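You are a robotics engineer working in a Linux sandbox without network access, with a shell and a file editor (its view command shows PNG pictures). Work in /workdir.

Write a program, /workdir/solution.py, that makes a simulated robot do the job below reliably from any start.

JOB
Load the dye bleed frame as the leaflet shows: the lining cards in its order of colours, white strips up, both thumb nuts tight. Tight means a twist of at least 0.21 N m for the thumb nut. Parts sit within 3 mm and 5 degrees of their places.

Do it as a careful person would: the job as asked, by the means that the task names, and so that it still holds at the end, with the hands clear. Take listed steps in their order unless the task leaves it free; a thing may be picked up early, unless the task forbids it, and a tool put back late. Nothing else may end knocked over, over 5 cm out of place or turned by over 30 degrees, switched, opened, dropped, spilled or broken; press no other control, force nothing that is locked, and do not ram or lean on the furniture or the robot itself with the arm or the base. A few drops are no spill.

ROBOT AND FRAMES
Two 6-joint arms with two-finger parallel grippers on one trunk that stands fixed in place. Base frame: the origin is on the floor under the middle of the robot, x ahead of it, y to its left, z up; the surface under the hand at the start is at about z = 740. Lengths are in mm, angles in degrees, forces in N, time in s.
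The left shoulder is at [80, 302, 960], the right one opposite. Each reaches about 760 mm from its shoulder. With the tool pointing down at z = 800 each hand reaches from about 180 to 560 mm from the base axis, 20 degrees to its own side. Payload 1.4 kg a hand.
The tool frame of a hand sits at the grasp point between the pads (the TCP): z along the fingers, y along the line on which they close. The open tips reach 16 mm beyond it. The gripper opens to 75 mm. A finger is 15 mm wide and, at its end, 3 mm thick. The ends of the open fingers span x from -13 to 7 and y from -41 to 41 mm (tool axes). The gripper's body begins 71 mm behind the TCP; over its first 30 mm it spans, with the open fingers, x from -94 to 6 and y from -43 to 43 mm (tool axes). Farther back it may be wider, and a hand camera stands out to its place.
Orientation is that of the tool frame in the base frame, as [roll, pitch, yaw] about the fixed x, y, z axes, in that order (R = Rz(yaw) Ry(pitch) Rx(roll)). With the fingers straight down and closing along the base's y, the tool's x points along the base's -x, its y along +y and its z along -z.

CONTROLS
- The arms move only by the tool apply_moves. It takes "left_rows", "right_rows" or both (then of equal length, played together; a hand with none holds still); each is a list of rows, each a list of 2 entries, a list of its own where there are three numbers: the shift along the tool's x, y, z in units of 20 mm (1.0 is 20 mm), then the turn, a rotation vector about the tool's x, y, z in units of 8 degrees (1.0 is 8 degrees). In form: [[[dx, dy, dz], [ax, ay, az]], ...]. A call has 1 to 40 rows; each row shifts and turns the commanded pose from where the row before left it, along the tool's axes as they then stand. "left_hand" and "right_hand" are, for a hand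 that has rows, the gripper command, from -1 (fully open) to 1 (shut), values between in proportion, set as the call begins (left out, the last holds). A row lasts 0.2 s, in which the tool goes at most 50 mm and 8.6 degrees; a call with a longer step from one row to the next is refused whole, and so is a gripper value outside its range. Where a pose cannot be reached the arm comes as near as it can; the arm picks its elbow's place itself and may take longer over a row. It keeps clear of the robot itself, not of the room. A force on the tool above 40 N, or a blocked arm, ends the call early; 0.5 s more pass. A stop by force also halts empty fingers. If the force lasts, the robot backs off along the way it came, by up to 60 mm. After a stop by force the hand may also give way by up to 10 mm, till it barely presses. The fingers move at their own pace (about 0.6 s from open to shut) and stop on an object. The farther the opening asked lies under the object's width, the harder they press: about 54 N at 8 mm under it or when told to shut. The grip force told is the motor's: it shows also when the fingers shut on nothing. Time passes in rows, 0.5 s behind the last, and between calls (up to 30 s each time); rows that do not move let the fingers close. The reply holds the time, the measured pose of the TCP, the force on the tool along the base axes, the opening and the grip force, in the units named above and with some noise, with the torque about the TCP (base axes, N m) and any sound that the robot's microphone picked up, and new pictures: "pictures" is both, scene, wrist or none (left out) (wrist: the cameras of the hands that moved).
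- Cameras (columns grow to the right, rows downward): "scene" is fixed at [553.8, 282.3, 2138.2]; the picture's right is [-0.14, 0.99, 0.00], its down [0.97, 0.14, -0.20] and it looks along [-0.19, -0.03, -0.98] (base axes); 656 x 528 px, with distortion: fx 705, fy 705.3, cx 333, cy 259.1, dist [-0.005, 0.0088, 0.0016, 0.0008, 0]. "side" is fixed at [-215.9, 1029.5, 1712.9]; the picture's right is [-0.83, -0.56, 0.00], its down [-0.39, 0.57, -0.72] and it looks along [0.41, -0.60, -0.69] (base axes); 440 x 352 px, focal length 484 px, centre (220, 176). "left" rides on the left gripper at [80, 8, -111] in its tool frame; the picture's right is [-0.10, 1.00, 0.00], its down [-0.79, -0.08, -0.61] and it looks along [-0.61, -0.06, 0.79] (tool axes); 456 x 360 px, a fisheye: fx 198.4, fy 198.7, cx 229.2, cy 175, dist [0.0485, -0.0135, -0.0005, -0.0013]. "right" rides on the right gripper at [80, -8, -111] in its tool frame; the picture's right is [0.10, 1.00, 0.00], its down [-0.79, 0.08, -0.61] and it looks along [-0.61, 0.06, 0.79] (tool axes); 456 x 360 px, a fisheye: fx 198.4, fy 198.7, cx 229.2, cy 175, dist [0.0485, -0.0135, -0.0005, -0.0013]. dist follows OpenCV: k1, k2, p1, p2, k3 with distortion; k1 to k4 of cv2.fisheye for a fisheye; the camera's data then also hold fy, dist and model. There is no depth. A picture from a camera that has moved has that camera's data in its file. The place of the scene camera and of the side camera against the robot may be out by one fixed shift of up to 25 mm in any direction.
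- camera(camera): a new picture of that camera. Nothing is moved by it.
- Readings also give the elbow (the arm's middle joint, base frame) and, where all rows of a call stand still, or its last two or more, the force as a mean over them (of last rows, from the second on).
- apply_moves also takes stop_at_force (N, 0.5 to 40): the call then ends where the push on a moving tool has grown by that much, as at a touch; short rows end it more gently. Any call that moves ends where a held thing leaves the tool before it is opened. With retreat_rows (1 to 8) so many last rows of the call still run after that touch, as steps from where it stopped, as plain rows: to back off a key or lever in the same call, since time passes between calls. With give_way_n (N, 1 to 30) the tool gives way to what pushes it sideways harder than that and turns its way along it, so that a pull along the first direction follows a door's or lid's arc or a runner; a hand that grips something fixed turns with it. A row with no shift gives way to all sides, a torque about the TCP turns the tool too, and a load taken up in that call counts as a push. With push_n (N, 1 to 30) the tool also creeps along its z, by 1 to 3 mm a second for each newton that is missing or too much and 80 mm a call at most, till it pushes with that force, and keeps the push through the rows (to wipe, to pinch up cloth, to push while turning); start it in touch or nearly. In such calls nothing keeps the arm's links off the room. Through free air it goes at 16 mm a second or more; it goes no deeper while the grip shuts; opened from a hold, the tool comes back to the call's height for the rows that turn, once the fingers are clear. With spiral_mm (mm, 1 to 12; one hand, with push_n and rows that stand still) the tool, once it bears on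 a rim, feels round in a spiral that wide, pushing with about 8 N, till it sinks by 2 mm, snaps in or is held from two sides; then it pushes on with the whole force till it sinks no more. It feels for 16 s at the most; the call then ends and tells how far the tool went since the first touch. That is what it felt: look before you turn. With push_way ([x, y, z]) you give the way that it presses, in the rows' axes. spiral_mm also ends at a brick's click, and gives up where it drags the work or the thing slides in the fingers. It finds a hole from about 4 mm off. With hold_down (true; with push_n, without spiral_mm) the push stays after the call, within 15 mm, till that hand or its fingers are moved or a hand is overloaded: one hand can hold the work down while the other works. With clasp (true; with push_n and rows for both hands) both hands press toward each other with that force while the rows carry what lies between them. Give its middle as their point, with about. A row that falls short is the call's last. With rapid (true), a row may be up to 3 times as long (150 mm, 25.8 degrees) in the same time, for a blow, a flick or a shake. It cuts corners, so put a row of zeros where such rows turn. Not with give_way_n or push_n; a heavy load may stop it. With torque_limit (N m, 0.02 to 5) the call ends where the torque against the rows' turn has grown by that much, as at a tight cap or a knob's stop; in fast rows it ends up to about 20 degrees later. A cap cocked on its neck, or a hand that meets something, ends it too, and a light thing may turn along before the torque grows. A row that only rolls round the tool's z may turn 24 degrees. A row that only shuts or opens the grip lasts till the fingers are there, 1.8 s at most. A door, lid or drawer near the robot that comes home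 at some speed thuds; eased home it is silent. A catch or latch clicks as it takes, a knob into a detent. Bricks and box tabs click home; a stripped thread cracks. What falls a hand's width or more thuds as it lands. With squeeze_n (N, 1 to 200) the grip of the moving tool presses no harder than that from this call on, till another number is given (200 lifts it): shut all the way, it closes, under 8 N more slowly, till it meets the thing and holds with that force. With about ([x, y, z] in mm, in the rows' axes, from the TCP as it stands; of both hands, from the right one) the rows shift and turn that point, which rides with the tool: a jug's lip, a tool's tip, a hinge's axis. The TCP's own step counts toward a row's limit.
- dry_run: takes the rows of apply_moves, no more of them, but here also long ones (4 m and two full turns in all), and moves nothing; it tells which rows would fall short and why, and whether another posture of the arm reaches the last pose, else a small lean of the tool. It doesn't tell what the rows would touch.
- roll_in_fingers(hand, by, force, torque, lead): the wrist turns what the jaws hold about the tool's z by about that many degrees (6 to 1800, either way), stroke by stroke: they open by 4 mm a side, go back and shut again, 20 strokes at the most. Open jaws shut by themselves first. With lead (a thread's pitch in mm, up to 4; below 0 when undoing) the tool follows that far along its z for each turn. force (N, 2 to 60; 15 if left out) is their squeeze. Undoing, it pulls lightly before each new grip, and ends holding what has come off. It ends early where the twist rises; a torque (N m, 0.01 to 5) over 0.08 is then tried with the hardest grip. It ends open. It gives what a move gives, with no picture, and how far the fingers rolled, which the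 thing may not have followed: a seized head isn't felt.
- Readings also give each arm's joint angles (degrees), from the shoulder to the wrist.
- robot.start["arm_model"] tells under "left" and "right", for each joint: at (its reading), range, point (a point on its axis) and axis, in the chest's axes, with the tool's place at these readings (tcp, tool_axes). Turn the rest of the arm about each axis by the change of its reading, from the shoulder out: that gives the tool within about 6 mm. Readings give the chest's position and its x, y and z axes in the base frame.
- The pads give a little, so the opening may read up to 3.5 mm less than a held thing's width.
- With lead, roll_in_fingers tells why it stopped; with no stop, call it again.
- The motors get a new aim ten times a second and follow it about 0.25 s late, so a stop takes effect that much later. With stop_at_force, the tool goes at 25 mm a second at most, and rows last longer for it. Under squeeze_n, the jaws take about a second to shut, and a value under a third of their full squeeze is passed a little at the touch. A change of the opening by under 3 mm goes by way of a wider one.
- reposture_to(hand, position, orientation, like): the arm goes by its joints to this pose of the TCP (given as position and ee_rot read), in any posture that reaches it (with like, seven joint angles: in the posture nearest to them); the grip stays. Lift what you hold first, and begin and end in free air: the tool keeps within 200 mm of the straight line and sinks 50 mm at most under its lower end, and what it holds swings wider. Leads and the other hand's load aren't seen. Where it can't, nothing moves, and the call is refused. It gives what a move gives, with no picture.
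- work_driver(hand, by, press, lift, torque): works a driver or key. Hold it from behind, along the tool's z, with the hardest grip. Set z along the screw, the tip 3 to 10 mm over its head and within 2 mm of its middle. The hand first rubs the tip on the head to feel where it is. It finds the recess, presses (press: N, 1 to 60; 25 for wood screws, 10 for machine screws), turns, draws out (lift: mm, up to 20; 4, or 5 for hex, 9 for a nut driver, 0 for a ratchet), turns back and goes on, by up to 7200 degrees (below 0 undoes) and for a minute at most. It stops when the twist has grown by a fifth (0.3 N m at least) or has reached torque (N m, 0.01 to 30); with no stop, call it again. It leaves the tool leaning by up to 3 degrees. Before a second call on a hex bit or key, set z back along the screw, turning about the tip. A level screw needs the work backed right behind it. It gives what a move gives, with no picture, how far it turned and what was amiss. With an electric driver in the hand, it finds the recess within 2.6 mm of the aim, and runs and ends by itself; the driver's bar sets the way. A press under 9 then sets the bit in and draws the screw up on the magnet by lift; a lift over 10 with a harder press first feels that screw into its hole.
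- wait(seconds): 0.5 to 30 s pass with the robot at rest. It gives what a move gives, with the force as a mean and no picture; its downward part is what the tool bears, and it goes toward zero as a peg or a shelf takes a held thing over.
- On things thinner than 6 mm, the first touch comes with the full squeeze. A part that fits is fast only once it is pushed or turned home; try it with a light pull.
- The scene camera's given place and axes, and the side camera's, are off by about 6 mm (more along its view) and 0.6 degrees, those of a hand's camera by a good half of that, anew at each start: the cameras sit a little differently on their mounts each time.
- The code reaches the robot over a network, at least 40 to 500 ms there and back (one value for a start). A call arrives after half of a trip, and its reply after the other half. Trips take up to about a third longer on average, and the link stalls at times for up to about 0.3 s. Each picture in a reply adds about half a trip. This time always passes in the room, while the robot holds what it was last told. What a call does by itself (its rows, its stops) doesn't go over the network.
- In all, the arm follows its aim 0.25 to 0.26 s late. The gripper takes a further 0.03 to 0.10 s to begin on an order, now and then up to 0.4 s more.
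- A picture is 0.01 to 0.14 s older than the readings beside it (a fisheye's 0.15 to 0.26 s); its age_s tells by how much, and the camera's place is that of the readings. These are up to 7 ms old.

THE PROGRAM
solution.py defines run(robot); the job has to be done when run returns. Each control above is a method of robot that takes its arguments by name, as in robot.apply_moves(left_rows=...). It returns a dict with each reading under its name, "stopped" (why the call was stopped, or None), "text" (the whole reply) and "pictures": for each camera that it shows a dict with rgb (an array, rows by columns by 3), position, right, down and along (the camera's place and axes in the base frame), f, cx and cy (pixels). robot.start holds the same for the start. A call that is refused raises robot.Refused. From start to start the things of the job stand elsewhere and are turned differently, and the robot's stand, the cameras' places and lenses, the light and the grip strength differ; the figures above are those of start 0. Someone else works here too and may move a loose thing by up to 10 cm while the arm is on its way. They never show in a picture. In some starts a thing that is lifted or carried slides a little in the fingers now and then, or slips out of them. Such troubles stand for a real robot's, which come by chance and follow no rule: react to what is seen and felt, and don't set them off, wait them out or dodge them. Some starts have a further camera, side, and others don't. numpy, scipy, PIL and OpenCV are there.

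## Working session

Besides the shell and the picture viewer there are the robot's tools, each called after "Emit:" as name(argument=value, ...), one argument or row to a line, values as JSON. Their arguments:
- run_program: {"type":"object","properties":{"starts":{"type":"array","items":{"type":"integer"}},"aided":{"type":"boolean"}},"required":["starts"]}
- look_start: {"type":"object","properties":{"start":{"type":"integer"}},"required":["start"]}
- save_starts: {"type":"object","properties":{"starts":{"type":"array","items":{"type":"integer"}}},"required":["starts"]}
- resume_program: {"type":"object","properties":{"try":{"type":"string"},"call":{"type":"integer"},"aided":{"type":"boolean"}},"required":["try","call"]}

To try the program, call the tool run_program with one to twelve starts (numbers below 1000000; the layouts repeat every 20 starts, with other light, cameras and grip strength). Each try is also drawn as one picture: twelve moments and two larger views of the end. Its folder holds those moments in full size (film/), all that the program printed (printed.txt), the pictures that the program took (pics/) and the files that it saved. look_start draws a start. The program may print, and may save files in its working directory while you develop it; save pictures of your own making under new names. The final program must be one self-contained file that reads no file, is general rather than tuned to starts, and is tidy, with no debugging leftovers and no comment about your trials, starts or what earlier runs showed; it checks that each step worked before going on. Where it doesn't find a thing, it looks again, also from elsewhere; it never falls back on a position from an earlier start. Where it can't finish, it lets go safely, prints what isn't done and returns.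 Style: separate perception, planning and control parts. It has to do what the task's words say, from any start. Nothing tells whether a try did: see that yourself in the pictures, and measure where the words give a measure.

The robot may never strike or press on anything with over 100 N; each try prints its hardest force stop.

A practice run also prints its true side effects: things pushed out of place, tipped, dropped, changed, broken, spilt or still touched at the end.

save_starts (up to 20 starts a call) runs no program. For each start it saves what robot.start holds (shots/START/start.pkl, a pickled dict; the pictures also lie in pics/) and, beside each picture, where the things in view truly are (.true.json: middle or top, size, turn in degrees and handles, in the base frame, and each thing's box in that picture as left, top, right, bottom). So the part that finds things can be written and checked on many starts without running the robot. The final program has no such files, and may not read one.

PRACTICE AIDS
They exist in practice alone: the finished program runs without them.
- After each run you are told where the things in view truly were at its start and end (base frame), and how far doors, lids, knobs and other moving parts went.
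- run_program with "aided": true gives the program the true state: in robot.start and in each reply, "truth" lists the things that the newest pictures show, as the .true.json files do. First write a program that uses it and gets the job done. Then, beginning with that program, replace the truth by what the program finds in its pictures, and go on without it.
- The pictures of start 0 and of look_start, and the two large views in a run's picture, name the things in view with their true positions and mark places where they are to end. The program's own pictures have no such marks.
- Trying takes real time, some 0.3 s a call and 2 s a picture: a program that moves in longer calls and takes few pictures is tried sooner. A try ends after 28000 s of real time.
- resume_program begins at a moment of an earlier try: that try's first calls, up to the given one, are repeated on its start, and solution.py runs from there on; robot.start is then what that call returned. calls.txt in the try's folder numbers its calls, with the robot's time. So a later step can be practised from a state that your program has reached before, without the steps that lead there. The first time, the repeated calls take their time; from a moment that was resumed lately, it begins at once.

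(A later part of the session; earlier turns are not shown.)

```bash
cd /workdir && cat src/47_world.py
```

```text
# ======================================================================================
# Perception: what lies where on the bench, and what the leaflet says.
# ======================================================================================

BENCH_MIDDLE, BENCH_EXTENT = np.array([470.0, 0.0, BENCH]), (330, 900)
CLEAR_MATCH = 0.6


class Trouble(Exception):
    """Something is not as it should be."""


def spot_leaflet(view):
    """The leaflet's pose, from its foot: a wide filled strip with bare bench before and beside it."""
    chart = Chart(view, shift(*BENCH_MIDDLE), (400, 900), 4)
    filled, seen, found = chart.share("filled"), chart.seen.astype(np.float32), []
    for yaw in span(12, 3):
        x, y, _ = np.moveaxis(apply(turn(z=-yaw), grid(100, 280, 4)), -1, 0)
        beyond = np.abs(y) - LEAFLET.width / 2
        areas = [(x > 0) & (x < 40) & (beyond < 0), (x < 0) & (x > -20) & (beyond < 0),
                 (x > 0) & (x < 24) & (beyond > 10) & (beyond < 40)]
        strip, front, flanks = (mean_by(filled, weights) / mean_by(seen, weights).clip(0.5)
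                                for weights in ((area / area.sum()).astype(np.float32) for area in areas))
        score = (strip - front - 0.5 * flanks) * (chart.points[..., 0] > 500)
        at = np.unravel_index(score.argmax(), score.shape)
        found.append((score[at], lying(*chart.points[at][:2], yaw)))
    return max(found, key=lambda match: match[0])[1] @ turn(y=-LEAFLET_SLOPE) @ shift(x=LEAFLET_HEIGHT / 2)


def read_leaflet(view, pose):
    """The cards' colours in the order of the leaflet's pictures, or None if it cannot be read."""
    chart = Chart(view, pose, (135, 205), 2)
    colour = np.log(sample(view.rgb, chart.pixels, cv2.INTER_LINEAR) + 8.0)
    hue = (colour[..., [0, 2]] - colour[..., [1]]).astype(np.float32)
    hue -= np.median(hue[chart.seen], axis=0) if chart.seen.any() else 0
    places = {}
    for name, red, blue, _ in PALETTE:
        if name in CARDS and name not in places:
            way = unit(np.array([red, blue]))
            purity = (hue @ way - 1.5 * np.abs(hue @ [-way[1], way[0]])).clip(0) * chart.seen
            patches = cv2.blur(purity, (15, 7))
            if patches.max() < 0.05:
                return None
            places[name] = apply(inv(pose), chart.points[np.unravel_index(patches.argmax(), patches.shape)])
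    if chart.seen[len(chart.seen) // 3:-10].mean() < 0.97:
        return None
    top = max(place[0] for place in places.values())
    return sorted(places, key=lambda name: (round((top - places[name][0]) / LEAFLET_ROW), -places[name][1]))


class Thing:
    """`view` is the view in which it was spotted, if any."""

    def __init__(self, kind, pose, view=None):
        self.kind, self.pose, self.view = kind, pose, view

    @property
    def shape(self):
        return self.kind.solids, self.pose


class World:
    """The things on the bench, and the parts that are built in, with their poses on the base."""

    def __init__(self):
        self.outline = self.leaflet = None
        self.fixtures, self.loose, self.built = [], [], []
        self.full_sockets, self.drawn_trays, self.misses = list(PIN_SOCKETS), [], []

    # ---- what is known

    @property
    def base(self):
        return next((thing for thing in self.fixtures if thing.kind is BASE), None)

    @property
    def trays(self):
        return [thing for thing in self.fixtures if thing.kind is not BASE]

    def lacking(self, kind):
        """How many things of a kind are not accounted for."""
        known = [thing.kind for thing in self.fixtures + self.loose] + [built for built, _ in self.built]
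        return max(0, KIT[FALLEN_PIN if kind is PIN else kind] - sum(is_same_part(kind, other) for other in known))

    def stack(self, deck):
        return [(kind.solids, deck @ seat) for kind, seat in self.built]

    def posts(self, deck):
        """What stands up from a base with the given pose, and so may hide a part."""
        return [(SHANKS, deck)] + [(kind.solids, deck @ seat) for kind, seat in self.built if kind in (PIN, NUT)]

    def shapes(self, but=None):
        things = [thing for thing in [self.leaflet] + self.fixtures + self.loose if thing and thing is not but]
        return [thing.shape for thing in things] + (self.stack(self.base.pose) if self.built else [])

    def shapes_near(self, thing):
        return [shape for shape in self.shapes(thing) if norm((shape[1] - thing.pose)[:2, 3]) < 200]

    def lying_on(self, tray):
        return [thing for thing in self.loose if tray.kind.solids[0].covers(apply(inv(tray.pose), thing.pose[:3, 3]))]

    def drawable_tray(self, thing):
        """The tray with rails that a part lies on, unless it has been drawn nearer before."""
        for tray in self.trays:
            if (tray.kind is TRAY and thing in self.lying_on(tray)
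                    and all(norm(tray.pose[:2, 3] - place) > 150 for place in self.drawn_trays)):
                return tray
        return None

    def rested(self, thing, pose):
        """The pose in which a part comes to rest on what lies beneath it, from near a given one."""
        body, level = thing.kind.solids[0], levelled(pose)
        feet = grid(*np.abs(body.corners()[:, :2]).max(axis=0) - 4.5, 2.5).reshape(-1, 3)
        bearers = self.fixtures + [other for other in self.loose if other.kind in LAYERS and thing.kind not in LAYERS]
        shapes = [bearer.shape for bearer in bearers] + (self.stack(self.base.pose) if self.built else [])
        floor = floor_under(apply(level, feet), shapes, height_of(pose) + 20)
        plane = np.c_[np.ones(len(feet)), feet[:, :2]]
        limits = [(None, None)] + [(-0.7, 0.7) if np.ptp(along) else (0, 0) for along in feet.T[:2]]
        height, slope_x, slope_y = linprog([1, 0, 0], -plane, -floor, bounds=limits).x
        return levelled(pose, height) @ turn(*np.degrees(np.arctan([slope_y, -slope_x])))

    # ---- changes

    def move(self, thing, pose):
        """Gives a thing a new pose; a tray takes along what lies on it."""
        for rider in self.lying_on(thing) if thing in self.trays else []:
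            rider.pose = pose @ inv(thing.pose) @ rider.pose
        thing.pose = pose

    def take(self, thing):
        self.loose.remove(thing)
        for tray in self.trays if thing.kind is PIN else []:
            place = apply(inv(tray.pose), thing.pose[:3, 3])[:2]
            self.full_sockets = [socket for socket in self.full_sockets if norm(place - socket) > 15]

    def misses_at(self, thing):
        return sum(norm(place - thing.pose[:2, 3]) < 15 for place in self.misses)

    def miss(self, thing):
        """Notes that a part could not be picked up; a pin's socket counts as empty the second time."""
        if thing in self.loose and (thing.kind is not PIN or self.misses_at(thing)):
            self.take(thing)
        self.misses.append(thing.pose[:2, 3])

    def place_pins(self):
        self.loose = [thing for thing in self.loose if thing.kind is not PIN]
        for tray in self.trays:
            if tray.kind is PIN_TRAY:
                self.loose += [Thing(PIN, tray.pose @ shift(*socket, TRAY_FLOOR)) for socket in self.full_sockets]

    # ---- finding things

    def survey(self, view):
        """Finds everything anew, as far as a picture of the whole bench shows it."""
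        self.outline = Chart(view, shift(*BENCH_MIDDLE), BENCH_EXTENT, 4).bench_outline()
        self.leaflet = Thing(LEAFLET, spot_leaflet(view))
        view = view.within(np.c_[self.outline, np.full(len(self.outline), BENCH)]).without([self.leaflet.shape])
        for thing in self.fixtures:
            self.follow(view.without([other.shape for other in self.fixtures if other is not thing]), thing)
        self.loose = [thing for thing in self.loose if not view.shows(view.project(thing.pose[:3, 3]))]
        self.add_from(view, KIT)

    def follow(self, view, thing):
        """Brings a fixture's pose up to date, if the view shows it well."""
        bare = Kind(thing.kind.name, thing.kind.solids[:1], thing.kind.face, thing.kind.width)
        score, pose = spot_near(view, Thing(bare, thing.pose), 130)
        if score > CLEAR_MATCH:
            thing.pose = levelled(fit_level(view, thing.kind, pose, 4, []).pose, 0.0)

    def add_from(self, view, kinds):
        """Adds the lacking things of some kinds that a view shows on the bench or on the trays."""
        for kind in kinds:
            if self.lacking(kind) and kind in FIXTURES:
                self.fixtures += self.spot(view.without([thing.shape for thing in self.fixtures]), kind, 0.0)
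            elif self.lacking(kind) and self.base:
                known = [thing.shape for thing in [self.base] + self.loose] + self.stack(self.base.pose)
                for part in self.spot(view.without(known), kind, RAIL_TOP * (kind in LAYERS + [WASHER])):
                    part.pose = self.rested(part, along_sight(view, part.pose, height_of(self.rested(part, part.pose))))
                    self.loose.append(part)
            self.place_pins()

    def spot(self, view, kind, height):
        """The likeliest things of a kind that lie at some height, judged by their colours and edges."""
        def allowed(points):
            eye, local = (apply(inv(self.leaflet.pose), where) for where in (view.pose[:3, 3], points.reshape(-1, 3)))
            hidden = hides(LEAFLET.solids[0], eye, local, 0.0).reshape(points.shape[:2])
            return ~hidden & (depth_within(self.outline, points) > kind.width / 2 - 25)

        count, cell, matches = self.lacking(kind), 1.5 if kind.width < 30 else 4 if kind is TRAY else 3, []
        for score, pose in spot(view, kind, BENCH_MIDDLE + height * UP, BENCH_EXTENT, cell, count + 5, allowed):
            found = fit_level(view, kind, pose, 4, [])
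            if is_likely(kind, score, found.support):
                matches.append((score * (0.2 + found.support), Thing(kind, levelled(found.pose, height), view)))
        return [thing for _, thing in sorted(matches, key=lambda match: -match[0])[:count]]

    def add_from_frame(self, view, deck, kind):
        """Adds a small part that lies loose on the base or on the top plate."""
        if kind is PIN:
            view = view.without([(grown(solids), pose) for solids, pose in self.posts(deck)])
            starts = [search(view, FALLEN_PIN.solids, deck @ shift(z=DECK) @ turn(z=yaw),
                             [span(50, 2.5), span(62, 1.5), [0], [0], [0], [0]]) for yaw in range(0, 180, 4)]
            found = max((fit_level(view, FALLEN_PIN, start, 4, []) for start in starts), key=lambda one: one.evidence)
            kind, likely = FALLEN_PIN, found.support > 0.7 and found.evidence > 12
        else:
            top = next(deck @ seat @ shift(z=built.face) for built, seat in self.built if built is TOP_PLATE)
            view = view.without([shape for shape in self.stack(deck) if height_of(shape[1]) > height_of(top) - 1])
            score, pose = spot_near(view, Thing(kind, top), 60)
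            found = fit_level(view, kind, pose, 4, self.posts(deck))
            likely = is_likely(kind, score, found.support)
        if likely:
            self.loose.append(Thing(kind, levelled(found.pose), view))

    def is_filled(self, view, deck, kind, seat, leeway):
        """Whether a part shows in its seat, or by up to `leeway` mm above it."""
        seat = deck @ seat
        found = fit_seated(view, kind, seat, self.posts(deck) + [(BASE.solids, deck)] * (kind is PIN))
        miss = as_step(inv(seat) @ along_sight(view, found.pose, max(height_of(seat), height_of(found.pose))))
        sits = np.abs(miss[:2]).max() < 3.5 and miss[2] < leeway and norm(miss[3:5]) < 6
        if kind in LAYERS:
            return sits and found.support > 0.6 and card_showing(view, seat @ shift(z=kind.face)) is (
                kind if kind in CARDS.values() else None)
        return sits and found.support > 0.45 and found.evidence > 0

    def locate(self, view, thing, doubt, hidden_by=()):
        """The fit of a thing, sought by its edges near its pose, then by its colours within `doubt`."""
        kind, sag = thing.kind, 4.5 if thing.kind in LAYERS else 2.0
        others = [([solid for solid in solids if height_of(pose) + solid.top > height_of(thing.pose) + 1], pose)
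                  for solids, pose in self.shapes_near(thing)] + list(hidden_by)
        found = fit_level(view, kind, thing.pose, min(doubt, 10.0), others, sag)
        if doubt > 10 and found.support < 0.75 and kind.solids[0].tint:
            second = fit_level(view, kind, spot_near(view.without(hidden_by), thing, doubt)[1], 7, others, sag)
            found = max(found, second, key=lambda one: one.support)
        return found if found.support > LEAST_SUPPORT else None

    def locate_base(self, view, doubt, hidden_by=()):
        """The base's pose as a hand sees it just now."""
        found = self.locate(view, self.base, doubt, hidden_by)
        if not found:
            raise Trouble("the base is not where it was")
        self.base.pose = levelled(found.pose, 0.0)
        return found.pose

    def sight(self, view, thing, rough):
        """The fit of a big thing in all six freedoms; `rough` while the arm's errors are unknown."""
        kind, others = thing.kind, self.shapes_near(thing)
        _, start = spot_near(view, thing, 90 if rough else 25)
        steps = [span(16, 2), span(16, 2), span(14, 7)] if rough else [span(7.5, 1.5), span(7.5, 1.5), span(4, 4)]

        def riders(pose):
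            return [(solids, pose @ inv(thing.pose) @ place) for solids, place in others]

        fits = []
        for yaw in np.arange(0, kind.period, 180):
            pose = search(view, kind.solids, start @ turn(z=yaw), steps + [[0], [0], span(4, 2)], riders(start))
            fits.append(fit(view, kind.solids, pose, [20, 20, 10, 4, 4, 10], riders(pose), radii=(5, 4, 3, 2, 1.25, 1.25)))
        found = max(fits, key=lambda one: one.support)
        return found if found.support > LEAST_SUPPORT else None


def is_likely(kind, score, support):
    """Whether a thing is there, given the match of its colours and the support of its edges."""
    return score * (0.2 + support) > 0.4 or (kind is NUT and score > 0.2 and support > 0.75)


def floor_under(points, shapes, below):
    """The height of the highest of the shapes under each point, of those that stay below some height."""
    heights = np.zeros(len(points))
    for solids, pose in shapes:
        local = apply(inv(pose), points)
        for solid in solids:
            if height_of(pose) + solid.top < below:
                heights = np.maximum(heights, solid.covers(local) * (height_of(pose) + solid.top))
    return heights


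def grown(rods):
    return [Rod(rod.radius + 1.5, rod.bottom, rod.top + 1.5, *rod.centre) for rod in rods]


def along_sight(view, pose, height):
    """A pose moved along the line of sight to some height."""
    sight = pose[:3, 3] - view.pose[:3, 3]
    return shift(*sight * (height - height_of(pose)) / sight[2]) @ pose


def spot_near(view, thing, doubt):
    """The best match of a thing's colours within `doubt` mm of its own pose: (score, pose)."""
    kind, size = thing.kind, doubt + thing.kind.solids[0].reach + 25
    (score, pose), = spot(view, kind, thing.pose[:3, 3], (size, size), min(size / 70, kind.width / 7), 1,
                          lambda points: norm(points[..., :2] - thing.pose[:2, 3], axis=-1) < doubt)
    back = yaw_of(thing.pose) - yaw_of(pose)
    return score, pose @ turn(z=back if kind.is_round else back - wrap(back, 180))


def card_showing(view, face):
    """The card whose colour shows on the upper face of the stack, if any."""
    chart = Chart(view, face, (30, 22), 2)
    shares = {card: chart.share(colour).sum() / (chart.seen.sum() + 1) for colour, card in CARDS.items()}
    card = max(shares, key=shares.get)
    return card if shares[card] > 0.3 else None


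def fit_level(view, kind, pose, doubt, others, sag=0.1):
    """The fit of a lying thing whose place is known to within `doubt` mm, its height to about `sag`."""
    steps, yaws = span(doubt, max(1.0, doubt / 7)), span(0 if kind.is_round else 4, 2)
    heights = np.arange(-3, 10, 3) if sag > 3 else [0]
    start = search(view, kind.solids, pose, [steps, steps, heights, [0], [0], yaws], others)
    tilt = 0.5 if tilt_of(pose) < 2 else 3.0
    return fit(view, kind.solids, start, [6, 6, sag, tilt, tilt, 0.01 if kind.is_round else 4], others)


def fit_seated(view, kind, seat, others):
    """The fit of a part at or somewhat above its seat."""
    start = search(view, kind.solids, seat, [span(1), span(1), np.arange(-2, 16, 0.5), [0], [0], [0]], others)
    return fit(view, kind.solids, start, [1, 1, 3, 2, 2, 0.01 if kind.is_round else 1.5], others)


def fit_held(view, kind, pose, others):
    """Two fits of a part in the fingers: where it was, and where it has slid or swung to (or None)."""
    pivot, spin = min(kind.face, HANDLING[kind].tips + 5) * UP, 0.01 if kind.is_round else 1.0
    steady = fit(view, kind.solids, pose, [1.0, 0.5, 0.4 if kind is PIN else 1.0, 1.2, 1.3, spin], others, pivot=pivot)
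    best, best_evidence = None, steady.evidence + 2
    if kind is PIN:
        starts, spread, penalty = [pose @ shift(z=z) for z in np.arange(-16, 6, 1.5)], [0.3, 0.5, 1, 1.2, 0.3, spin], 0.25
    else:
        ranges = [[span(2.4, 0.6), [0], np.arange(-7, 2.1), [0], span(10, 1), [0]]]
        ranges += [[span(9, 1.5), span(1.5, 1.5), span(7.5, 1.5), [0], span(30, 2), [0]]] * int(steady.support < 0.7)
        starts = [search(view, kind.solids, steady.pose, steps, others, pivot) for steps in ranges]
        spread, penalty = [1.0, 0.5, 1.0, 1.2, 2.0, spin], 0.6
    for start in starts:
        found = fit(view, kind.solids, start, spread, others, radii=(2, 1.25, 1.25), pivot=pivot)
        step = as_step(inv(steady.pose) @ found.pose, pivot)
        evidence = found.evidence - penalty * norm(step[:3]) - 0.25 * abs(step[4])
        if evidence > best_evidence and found.support > LEAST_SUPPORT:
            best, best_evidence = found, evidence
    return steady, best
```

```bash
cd /workdir && cat src/50_planning.py src/60_control.py
```

```text
# ======================================================================================
# Planning: grips, placements, viewpoints and routes that are within reach and clear of things.
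# Options are compared by their cost; an option that cannot be done costs infinitely much.
# ======================================================================================

LEAST_MARGIN, LEAST_GAP, ROUTE_GAP = 1.5, 1.0, 15.0
FINGERTIP = 15.7
LEANS = np.arange(-10.0, 41.0, 5.0)
TRAY_SHIFT = 42.0
PARKED = np.array([-85.0, -5.0, 100.0, 75.0, 90.0, 0.0])
SURROUNDINGS = [([Block(1500, 4000, BENCH - 30, BENCH, x=950), Block(256, 874, 783, 848, x=51)]
                 + [Rod(45, 848, 1020, SHOULDER[0], sign * SHOULDER[1]) for sign in (1, -1)], np.eye(4))]


class Handling:
    """How a kind of part is gripped: the fingertips' height over its underside, the squeeze, and
    the most that it may be tilted sideways while it is put in."""

    def __init__(self, tips, most_tilt=0.0, squeeze=200.0):
        self.tips, self.most_tilt, self.squeeze = tips, most_tilt, squeeze


HANDLING = {PIN: Handling(39.0), PLATE: Handling(-1.5, 10.0), TOP_PLATE: Handling(0.0, 8.0), WASHER: Handling(-2.5),
            NUT: Handling(6.5), RAIL: Handling(2.0),
            **{card: Handling(-3.0, 10.0, squeeze=8.0) for card in CARDS.values()}}


class Gate:
    """A height at which a part's underside passes into something, and its corners that must pass."""

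    def __init__(self, height, along=0.0, across=0.0):
        self.height, self.across = height, across
        self.corners = np.array([(x, y, 0.0) for x in (along, -along) for y in (across, -across)])


class Slot:
    """A part's seat on the base, and the gates on its way there."""

    def __init__(self, kind, place, height, gates):
        self.kind, self.seat, self.gates = kind, shift(*place, height), gates


def assembly(colours):
    """The slots in the order in which the leaflet fills them."""
    slots, height = [Slot(PIN, hole, HOLE_FLOOR, [Gate(DECK)]) for hole in HOLES], DECK
    between_studs, between_pins = Gate(STUD_TOP, STUDS[0][0]), Gate(PIN_TOP, HOLES[0][0], PLATE.width / 2)
    for kind in [layer for colour in colours for layer in (PLATE, CARDS[colour])] + [PLATE]:
        slots.append(Slot(kind, (0, 0), height, [between_studs, between_pins]))
        height += kind.face
    slots.append(Slot(TOP_PLATE, (0, 0), height, [between_studs]))
    for kind, beneath in ((WASHER, TOP_PLATE), (NUT, WASHER)):
        height += beneath.face
        slots += [Slot(kind, stud, height, [Gate(STUD_TOP)]) for stud in STUDS]
    return slots


@functools.lru_cache
def hand_spheres(opening):
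    """The hand as rows (x, y, z, radius) in the tool frame."""
    levels = [-71.0, -49.0, -30.0, -15.6, -7.0, 12.8, FINGERTIP]
    back, front, thick = [-94, -68.6, -42.7, -29.4, -21.5, -5.3, -4.6], [9, 9, 8.7, 8.5, 8.2, 7.5, 5.8], [25, 20, 12, 6.3, 5.4, 3, 3]
    finger = []
    for z in np.r_[FINGERTIP:-40:-3.5, -45:-71:-6]:
        xs, ys = (np.linspace(start, end, int((end - start) / (4 if z > -40 else 8)) + 2) for start, end in (
            (np.interp(z, levels, back), np.interp(z, levels, front)), (0.0, np.interp(z, levels, thick))))
        finger += [(x, opening / 2 + y, z, 0) for x in xs for y in ys if x in xs[[0, -1]] or y in ys[[0, -1]]]
    body = [(x, y, -85, 14) for x in range(-84, 0, 16) for y in span(32, 16)]
    wrist = [(WRIST_IN_TOOL[0], 0, z, 38) for z in range(-120, -260, -25)]
    camera = [(x, 0, -122, 14) for x in range(0, 70, 14)] + [(86, 0, -116, 22)]
    return np.vstack([finger, np.multiply(finger, [1, -1, 1, 1]), body, wrist, camera])


def part_spheres(kind):
    body = kind.solids[0]
    if kind.is_round:
        return np.array([(0, 0, z, body.radius) for z in np.linspace(min(body.radius, kind.face / 2), kind.face, 8)])
    return np.c_[grid(*body.high[:2], 7.0).reshape(-1, 3) + kind.face / 2 * UP][:, [0, 1, 2, 2]]


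def moved_spheres(pose, spheres):
    return np.c_[apply(pose, spheres[:, :3]), spheres[:, 3]]


def fingertips(opening):
    return np.array([(x, sign * (opening / 2 + 1.5), FINGERTIP) for x in (5.8, -4.6) for sign in (1, -1)])


def opening_for(kind):
    return min(FULL_OPENING, kind.width + 15)


class Obstacles:
    """The solids of some shapes and of the robot's surroundings, in the base frame."""

    def __init__(self, shapes):
        solids = [(solid, pose) for group, pose in SURROUNDINGS + shapes for solid in group if solid.planes is not None]
        corners = [apply(pose, solid.corners()) for solid, pose in solids]
        self.low, self.high = np.array([c.min(axis=0) for c in corners]), np.array([c.max(axis=0) for c in corners])
        self.planes = [(solid.planes * [1, 1, 1, -1]) @ inv(pose) for solid, pose in solids]

    def gap(self, spheres, pose, above=-np.inf, enough=25.0):
        """The least distance from the spheres to the solids that reach above some height."""
        points, radii = apply(pose, spheres[:, :3]).T.copy(), spheres[:, 3]
        low, high = (points - radii).min(axis=1) - enough, (points + radii).max(axis=1) + enough
        near = np.all((self.low < high) & (self.high > low), axis=1) & (self.high[:, 2] > above)
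        return min([enough] + [((self.planes[index][:, :3] @ points + self.planes[index][:, 3:]).max(axis=0) - radii).min()
                               for index in np.flatnonzero(near)])


def strain(arm, poses):
    """The cost of working near the ends of the arm's reach."""
    margin = min(joint_margin(arm.calibration.joints(pose)) for pose in poses)
    return 4 / margin if margin > LEAST_MARGIN else np.inf


def tightness(obstacles, tool, opening, doubt=0.0):
    """The cost of bringing the hand near to things, other than those beneath its fingertips."""
    gap = obstacles.gap(hand_spheres(opening), tool, apply(tool, fingertips(opening))[:, 2].min() + 0.6) - doubt
    return 5 / gap if gap > LEAST_GAP else np.inf


def cheapest(options, further, patience=np.inf):
    """The best of (cost, option) pairs; `further` gives an option's remaining cost and its plan."""
    best = np.inf, None
    for cost, option in sorted(options, key=lambda pair: pair[0]):
        if cost >= best[0] or patience <= 0:
            break
        more, plan = further(*option)
        patience -= more < np.inf
        if cost + more < best[0]:
            best = cost + more, plan
    return best


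def yaws_for(kind):
    return np.arange(0.0, 360.0, kind.period or 15.0)


def grip_on(kind, lean, offset=0.0, side=0.0):
    """The tool's pose in the frame of a part that it grips."""
    attitude = pointing(0, lean, side)
    tips = apply(attitude, fingertips(kind.width))[:, 2]
    middle = apply(attitude, [1 + 0.07 * lean, 0, FINGERTIP - 3])
    return shift(offset - middle[0], -middle[1], HANDLING[kind].tips - max(tips[::2].min(), tips[1::2].min())) @ attitude


class Grasp:
    """A way to pick a thing up: the turn of its frame, and the tool's pose in the turned frame."""

    def __init__(self, yaw, grip):
        self.yaw, self.grip = yaw, grip

    def tool(self, thing, world):
        """The tool's pose, and by how much it had to be raised to keep the fingertips off the floor."""
        tool = thing.pose @ turn(z=self.yaw) @ self.grip
        tips, floor = self.footing(tool, thing, world)
        rise = max(0.0, np.max(BENCH + floor - tips[:, 2]))
        return shift(z=rise) @ tool, rise

    @staticmethod
    def footing(tool, thing, world):
        """The fingertips, shut and open, and the height of the floor beneath them."""
        tips = apply(tool, np.vstack([fingertips(thing.kind.width), fingertips(opening_for(thing.kind))]))
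        return tips, floor_under(tips, world.shapes_near(thing), height_of(thing.pose) + 2)


@functools.lru_cache
def grips_for(kind, plain):
    """Rows (cost, grip, the part's pose in the tool frame if the grip had no sideways tilt)."""
    offsets, sides = ([0.0], [0.0]) if plain or kind.is_round else (span(8, 8), span(12, 2))
    return [((abs(lean - 14) / 22) ** 3 + abs(offset) / 30 + abs(side) / 8 + (side / 7) ** 2,
             grip_on(kind, lean, offset, side), inv(grip_on(kind, lean, offset)))
            for lean, offset, side in itertools.product(LEANS, offsets, sides)]


def remembered(cost):
    """A function of a pose that is worked out once for each pose."""
    known = functools.lru_cache(None)(lambda numbers: cost(np.reshape(numbers, (4, 4))))
    return lambda pose: known(tuple(pose.ravel()))


def plan_grasp(arm, thing, world, onward=lambda held: 0.0, plain=False, obstacles=None):
    """The best grasp, given the `onward` cost of a part's pose in the tool frame: (cost, grasp)."""
    kind, obstacles = thing.kind, obstacles or Obstacles(world.shapes(but=thing))

    def further(grasp):
        tool = thing.pose @ turn(z=grasp.yaw) @ grasp.grip
        cost = strain(arm, [tool, shift(z=22) @ tool])
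        if cost < np.inf:
            tool, rise = grasp.tool(thing, world)
            overlap = kind.face - HANDLING[kind].tips - rise
            cost += 3 / overlap if overlap > 2.2 else np.inf
            cost += 3 * (rise > 0 and np.ptp(grasp.footing(tool, thing, world)[1]) > 1)
            cost += max(tightness(obstacles, tool, opening) for opening in (kind.width, opening_for(kind)))
        return cost, grasp

    return cheapest([(cost + onward(held), (Grasp(yaw, grip),)) for cost, grip, held in grips_for(kind, plain)
                     for yaw in yaws_for(kind)], further)


class Placement:
    """A way to put a held part in: its attitude on the seat, and the height of its release."""

    def __init__(self, attitude, drop):
        self.attitude, self.drop = attitude, drop


def plan_placement(arm, kind, held, seat, rise, obstacles, most=0.0):
    """The best placement of a part that comes down from `rise` mm above, tilted by so much at most."""
    options = []
    lowest = np.vstack([apply(inv(held), fingertips(kind.width))] + [solid.corners() for solid in kind.solids])
    for yaw, side in itertools.product(yaws_for(kind), span(most, 2)):
        attitude = turn(z=yaw) @ turn(x=side)
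        tool, drop = seat @ attitude @ inv(held), 0.5 - apply(attitude, lowest)[:, 2].min()
        cost = abs(side) / (most + 1) * 3 + strain(arm, [shift(z=drop) @ tool, shift(z=rise + drop) @ tool])
        options.append((cost, (attitude, tool, drop)))

    def further(attitude, tool, least):
        return cheapest([(0.15 * extra, (least + extra,)) for extra in (0, 2, 4, 6, 8, 11)],
                        lambda drop: (tightness(obstacles, shift(z=drop) @ tool, kind.width + 8), Placement(attitude, drop)))

    return cheapest(options, further)


def plan_filling(arm, slot, held, world, obstacles):
    seat = world.base.pose @ slot.seat
    cost, placement = plan_placement(arm, slot.kind, held, seat, slot.gates[0].height + 6 - height_of(seat),
                                     obstacles, HANDLING[slot.kind].most_tilt)
    if slot.kind is NUT and placement:
        start, end = plan_stroke(arm, seat @ shift(z=8), held, yaw_of(placement.attitude))
        cost += 300 / min(start - end + 1, 200)
    return cost, placement


def filling_cost(arm, slot, world):
    """The cost of filling a slot, as a function of the part's pose in the tool frame."""
    obstacles = Obstacles(world.shapes())
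    return remembered(lambda held: plan_filling(arm, slot, held, world, obstacles)[0])


def distance_from(arm, pose):
    return norm(pose[:2, 3] - mirrored(arm.side, shift(*SHOULDER))[:2, 3])


def resting_places(kind, world, carrier, taker, onward, count=25):
    """Free places on the bench or on rails from which `taker` can go on with a part: (cost, (seat,))."""
    obstacles, body = Obstacles(world.shapes()), part_spheres(kind)
    spots = [(shift(*point), np.arange(0.0, 180.0, 180.0 if kind.is_round else 22.5), 1.0)
             for point in (BENCH_MIDDLE + grid(*BENCH_EXTENT, 20.0)).reshape(-1, 3)
             if depth_within(world.outline, point) > kind.solids[0].reach + 12]
    spots += [(tray.pose @ shift(along, row, RAIL_TOP), [0.0], 0.0) for tray in world.trays for row in TRAY_ROWS
              for along in span(92 - kind.solids[0].reach, 20) if tray.kind is TRAY and not kind.is_round]
    options, places = [], []
    for spot_pose, yaws, cost in spots:
        far = np.array([distance_from(arm, spot_pose) for arm in (carrier, taker)])
        if far.max() < 630 and obstacles.gap(body[:1] * 0 + [0, 0, 2, kind.width / 2], spot_pose, spot_pose[2, 3] + 1) > 8:
            options += [(cost + np.sum(((far - 360) / 170) ** 4), spot_pose @ turn(z=yaw)) for yaw in yaws]
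    for cost, seat in sorted(options, key=lambda option: option[0]):
        room = obstacles.gap(body, seat, seat[2, 3] + 1)
        if room > 8 and len(places) < count:
            cost += 12 / room + plan_grasp(taker, Thing(kind, seat), world, onward, True, obstacles)[0]
            places += [(cost, (seat,))] * bool(cost < np.inf)
    return places


def plan_rest(arm, kind, held, places, obstacles):
    """Where and how to put a held part down: (cost, (seat, placement))."""
    def further(seat):
        cost, placement = plan_placement(arm, kind, held, seat, 15, obstacles)
        return cost, (seat, placement)

    return cheapest(places, further, patience=6)


def plan_relay(carrier, taker, thing, world, onward):
    """How to take a part to where `taker` can pick it up well: (cost, carrier, onward cost, places)."""
    places, obstacles = resting_places(thing.kind, world, carrier, taker, onward), Obstacles(world.shapes(but=thing))
    resting = remembered(lambda held: plan_rest(carrier, thing.kind, held, places, obstacles)[0] / 2)
    return plan_grasp(carrier, thing, world, resting, obstacles=obstacles)[0], carrier, resting, places


def plan_drawing(arm, tray, thing, world):
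    """How to draw a tray nearer for the sake of a part on it: (cost, (rail, grasp, shift))."""
    riders = [tray] + world.lying_on(tray)
    others = Obstacles([shape for shape in world.shapes() if not any(shape[1] is rider.pose for rider in riders)])
    rim = np.insert(tray.kind.solids[0].outline(1000 * UP)[::4, :3], 3, 0, axis=1)
    inward = mirrored(arm.side, shift(*SHOULDER))[:2, 3] - thing.pose[:2, 3]
    for angle in (0, 15, -15, 30, -30, 45, -45):
        draw = shift(*apply(turn(z=angle), np.r_[TRAY_SHIFT * unit(inward), 0]))
        if others.gap(rim, draw @ tray.pose, BENCH + 1) > 6:
            break
    else:
        return np.inf, None

    def further(rail):
        cost, grasp = plan_grasp(arm, rail, world, plain=True)
        return cost + (strain(arm, [draw @ grasp.tool(rail, world)[0]]) if grasp else 0), (rail, grasp, draw)

    return cheapest([(np.hypot(along, across / 3) / 40, (Thing(RAIL, tray.pose @ shift(along, across, TRAY_FLOOR)),))
                     for along in span(75, 25) for across in RAILS], further)


def viewpoint(arm, target, yaw, lean, distance, obstacles):
    """Joint angles for a look at a point, tipped outward as far as reach requires; or None."""
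    outward = target[:2] - mirrored(arm.side, shift(*SHOULDER))[:2, 3]
    facing = shift(*target) @ turn(z=np.degrees(np.arctan2(outward[1], outward[0])))
    for tip in range(0, 55, 5):
        tool = facing @ turn(y=-tip) @ pointing(yaw, lean) @ shift(-10, 0, -distance)
        joints = arm.calibration.joints(tool)
        if joint_margin(joints) > 2 * LEAST_MARGIN and obstacles.gap(hand_spheres(FULL_OPENING), tool) > 20:
            return joints
    return None


def raised(arm, joints, rise):
    """Joint angles that lift the tool: straight up if it reaches there, else by the shoulder."""
    tool = arm.calibration.tool(joints)
    upright = arm.calibration.joints(shift(z=rise) @ tool)
    if joint_margin(upright) > min(LEAST_MARGIN, joint_margin(joints)) - 1e-3:
        return upright
    return joints + np.eye(6)[1] * rise / joint_effects(arm.side, joints, tool[:3, 3])[2, 1]


def plan_route(arm, goal, spheres, obstacles):
    """Joint angles, one for each row, that lead to the goal at the lowest level that is clear."""
    ends = [arm.joints, goal]
    tools = [arm.calibration.tool(joints) for joints in ends]
    heights = [np.min(apply(tool, spheres[:, :3])[:, 2] - spheres[:, 3]) - BENCH for tool in tools]
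    gaps = np.array([obstacles.gap(spheres, tool) for tool in tools])
    best_slack, best = -np.inf, None
    for level in (0, 40, 65, 90, 115, 145, 190, 250):
        first, last = (raised(arm, joints, max(0.0, level - height)) for joints, height in zip(ends, heights))
        path, slack = [], np.inf
        for start, end in ((ends[0], first), (first, last), (last, goal)):
            length = norm((arm.calibration.tool(end) - arm.calibration.tool(start))[:3, 3])
            path += list(np.linspace(start, end, int(np.ceil(max(length / 28, np.abs(end - start).max() / 5.5) - 0.01)) + 1)[1:])
        for joints in path[:-1]:
            tool = arm.calibration.tool(joints)
            wanted = np.min(gaps - 1.5 + 0.15 * norm([(tool - end)[:3, 3] for end in tools], axis=1))
            slack = min(slack, obstacles.gap(spheres, tool) - min(ROUTE_GAP, wanted))
            if slack < best_slack:
                break
        if slack > best_slack:
            best_slack, best = slack, path or [goal]
        if slack >= 0:
            break
    return best


def plan_stroke(arm, axis, held, yaw):
    """The ends of the range of turns about a stud, around `yaw`, through which a nut can be led."""
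    ends = []
    for way in (5.0, -5.0):
        end = yaw
        while abs(end - yaw) < 240 and strain(arm, [axis @ turn(z=end + way) @ inv(held)]) < 2 / LEAST_MARGIN:
            end += way
        ends.append(end)
    return ends


# ======================================================================================
# Control: one arm, moved in true bench coordinates in spite of its joints' friction.
# ======================================================================================

ROW_SHIFT, ROW_TURN, MOST_ROWS = 20.0, 8.0, 40
STILL = [[0.0, 0.0, 0.0], [0.0, 0.0, 0.0]]
JOINT_SCATTER = np.array([0.07, 0.17, 0.22, 0.17, 0.12, 0.10])
JOINT_SETS = [np.array(moving) for moving in itertools.product([False, True], repeat=6) if any(moving)]


class Arm:
    """Keeps track of the commanded pose and learns how far each joint trails its command.
    `load` is the part in the fingers, with its pose in the tool frame."""

    def __init__(self, robot, side):
        self.robot, self.side = robot, side
        self.calibration = Calibration(side)
        self.lead_up = np.array([0.21, 0.66, 0.40, 0.22, 0.24, 0.25])
        self.lead_down = np.array([-0.21, -0.90, -0.58, -0.36, -0.24, -0.25])
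        self.read(robot.start)
        self.aim, self.aim_known = forward(side, self.joints), True
        self.load = None

    def read(self, reply):
        side = self.side
        pose = shift(*reply[side + "_position"])
        pose[:3, :3] = Rotation.from_euler("xyz", reply[side + "_ee_rot"], degrees=True).as_matrix()
        self.reply, self.joints = reply, inverse(side, pose)
        self.opening = reply[side + "_grip_width"]
        self.force = np.array(reply[side + "_contact_force"], float)
        self.moment = np.array(reply[side + "_moment"], float)

    @property
    def pose(self):
        return self.calibration.tool(self.joints)

    @property
    def load_shape(self):
        return self.load.kind.solids, self.pose @ self.load.pose

    def shapes(self):
        """Rough boxes around the arm and its hand."""
        joints = [mirrored(self.side, shift(*SHOULDER))[:3, 3], self.reply[self.side + "_elbow"],
                  apply(self.pose, WRIST_IN_TOOL - WRIST_LINK * UP)]
        link = [Block(90, 90, -45, 45)]
        return ([(link, shift(*point)) for ends in zip(joints, joints[1:]) for point in np.linspace(*ends, 5)]
                + [([Block(140, 90, -265, -140, x=-60), Block(215, 115, -140, 15)], self.pose)])

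    def spheres(self):
        hand = hand_spheres(3 * round(self.opening / 3))
        return np.vstack([hand, moved_spheres(self.load.pose, part_spheres(self.load.kind))]) if self.load else hand

    def holds(self, kind):
        return -4 < self.opening - kind.width < 0.8

    def twist(self):
        """The torque against a clockwise turn about the vertical, from its part about the tool's z."""
        along = self.pose[:3, 2]
        return self.moment @ along / along[2]

    def look(self):
        self.play([STILL], pictures="wrist")
        picture, mount = self.reply["pictures"][self.side], self.calibration.mount
        return View(picture, self.pose @ mount, hand_mask(picture, mount, self.opening))

    def watch_load(self, view, hidden_by=(), clear=False):
        """Checks how the load sits in the fingers. Only a `clear` view may refine what is known."""
        if not self.holds(self.load.kind):
            raise Trouble(f"the {self.load.kind.name} has left the fingers")
        steady, slid = fit_held(view, self.load.kind, self.load_shape[1], hidden_by)
        if slid or (clear and steady.support > LEAST_SUPPORT):
            self.load.pose = inv(self.pose) @ (slid or steady).pose

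    def rows_to(self, joints):
        """Rows that take the commanded pose to these joint angles, rounded as the robot rounds."""
        goal, rows = forward(self.side, joints.clip(JOINT_LOW + 0.3, JOINT_HIGH - 0.3)), []
        step = as_step(inv(self.aim) @ goal)
        for left in range(int(max(norm(step[:3]) / 48, norm(step[3:]) / 8.3)) + 1, 0, -1):
            step = as_step(inv(self.aim) @ goal) / left
            step = np.r_[step[:3].round(1), step[3:].round(2)]
            self.aim = self.aim @ motion(step)
            rows.append([(step[:3] / ROW_SHIFT).tolist(), (step[3:] / ROW_TURN).tolist()])
        return rows

    def play(self, rows, **options):
        for first in range(0, len(rows), MOST_ROWS):
            self.read(self.robot.apply_moves(**{self.side + "_rows": rows[first:first + MOST_ROWS]}, **options))
            if self.reply["stopped"]:
                self.aim, self.aim_known = forward(self.side, self.joints), False
                raise Trouble(f"the {self.side} arm was stopped: {self.reply['stopped']}")

    def take_aim(self):
        """After a stop, makes the commanded pose known again. The hand must be in free air."""
        self.aim, self.aim_known = forward(self.side, self.joints + self.lead(0)), True
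        self.read(self.robot.reposture_to(
            hand=self.side, position=self.aim[:3, 3].tolist(),
            orientation=Rotation.from_matrix(self.aim[:3, :3]).as_euler("xyz", degrees=True).tolist()))

    def lead(self, way):
        """By how much the command must lead joints that move up (1), down (-1) or stay (0)."""
        return (self.lead_up + self.lead_down) / 2 + way * (self.lead_up - self.lead_down) / 2

    def learn_lead(self, way):
        surprise = (inverse(self.side, self.aim) - self.joints - self.lead(way)).clip(-0.4, 0.4)
        surprise *= 0.12 * np.abs(way)
        self.lead_up += surprise * np.where(way > 0, 1.0, 0.4)
        self.lead_down += surprise * np.where(way < 0, 1.0, 0.4)

    def follow(self, path, in_touch=False):
        """Moves through joint angles, one row each."""
        rows, trailing, start = [], self.joints, self.joints
        for joints in path:
            trailing = trailing.clip(joints - 0.12, joints + 0.12)
            way = (joints - trailing) / 0.12
            rows += self.rows_to(joints + self.lead(way))
        self.play(rows)
        if self.aim_known and not in_touch:
            self.learn_lead(np.sign(way) * (way * (joints - start) > 1.5))

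    def glide(self, goal, stride=8.0, in_touch=False):
        """Moves the tool straight to a pose, by `stride` mm a row."""
        self.follow([self.calibration.joints(pose) for pose in straight(self.pose, goal, stride)], in_touch)

    def rise(self, height, stride=8.0):
        self.follow(np.linspace(self.joints, raised(self, self.joints, height), int(height / stride) + 2)[1:], True)

    def miss(self, goal, point):
        """What is left of the way to a pose: the shift of a point of the tool, and the turn."""
        return np.r_[apply(goal, point) - apply(self.pose, point), as_step(goal @ inv(self.pose))[3:]]

    def effects(self, point):
        return joint_effects(self.side, self.joints + self.calibration.offsets, apply(self.pose, point))

    def aiming_miss(self, goal, point, hover):
        """The miss that would be left if the shoulder alone lowered the point to the pose, and
        the joints' effects on it. Its third entry is the miss of the height of hovering."""
        effects, along_dip = self.effects(point), np.eye(6)
        along_dip[:2, 2] = -effects[:2, 1] / effects[2, 1]
        return along_dip @ self.miss(goal, point) + [0, 0, hover, 0, 0, 0], along_dip @ effects

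    def settle(self, goal, point, tolerance, hover=0.0, tries=10):
        """Brings a point of the tool to where the pose has it, moving as few joints as will do."""
        for attempt in range(tries + 1):
            miss, effects = self.aiming_miss(goal, point, hover)
            if within(miss / tolerance / (1 + 0.05 * attempt)):
                return True
            if attempt < tries:
                step = steadiest_step(effects / np.reshape(tolerance, (6, 1)), miss / tolerance)
                self.nudge(step)
        return False

    def nudge(self, step):
        goal = self.joints + step + self.lead(np.sign(step))
        self.play(self.rows_to((inverse(self.side, self.aim) + goal) / 2) + self.rows_to(goal))

    def dip(self, point, height):
        """Lowers a point of the tool to a height by the shoulder alone, which strays least."""
        step = np.zeros(6)
        step[1] = (BENCH + height - apply(self.pose, point)[2]) / self.effects(point)[2, 1]
        self.follow([self.joints + share * step for share in (0.25, 0.5, 0.75, 1.0)], in_touch=True)

    def open(self, opening):
        self.play([STILL] * 2, **{self.side + "_hand": float(np.clip(1 - 2 * opening / FULL_OPENING, -1, 1))})

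    def let_go(self):
        kind, self.load = self.load.kind, None
        self.open(kind.width + 10)

    def shut(self, squeeze):
        self.play([STILL] * 9, squeeze_n=squeeze, **{self.side + "_hand": 1.0})


def straight(start, goal, stride):
    shifted, turned = goal[:3, 3] - start[:3, 3], as_step(goal @ inv(start))[3:]
    count = int(max(norm(shifted) / stride, norm(turned) / min(7.0, stride / 2))) + 1
    return [shift(*(start[:3, 3] + share * shifted)) @ turn(*(share * turned)) @ shift(*-start[:3, 3]) @ start
            for share in np.arange(1, count + 1) / count]


def within(miss):
    """Whether a miss, in units of its tolerances, is small enough."""
    return max(norm(miss[:2]), abs(miss[2]), norm(miss[3:5]), abs(miss[5])) < 1


def steadiest_step(effects, miss):
    """The joint step that leaves the least miss, counting the scatter of every joint it moves."""
    scatter = np.square(effects * JOINT_SCATTER).sum(axis=0)
    best_cost, best = np.inf, None
    for moving in JOINT_SETS:
        step = np.zeros(6)
        used = effects[:, moving]
        step[moving] = np.linalg.solve(used.T @ used + 0.02 * np.eye(moving.sum()), used.T @ miss)
        cost = np.square(miss - effects @ step).sum() + scatter[moving].sum()
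        if cost < best_cost:
            best_cost, best = cost, step
    return best
```

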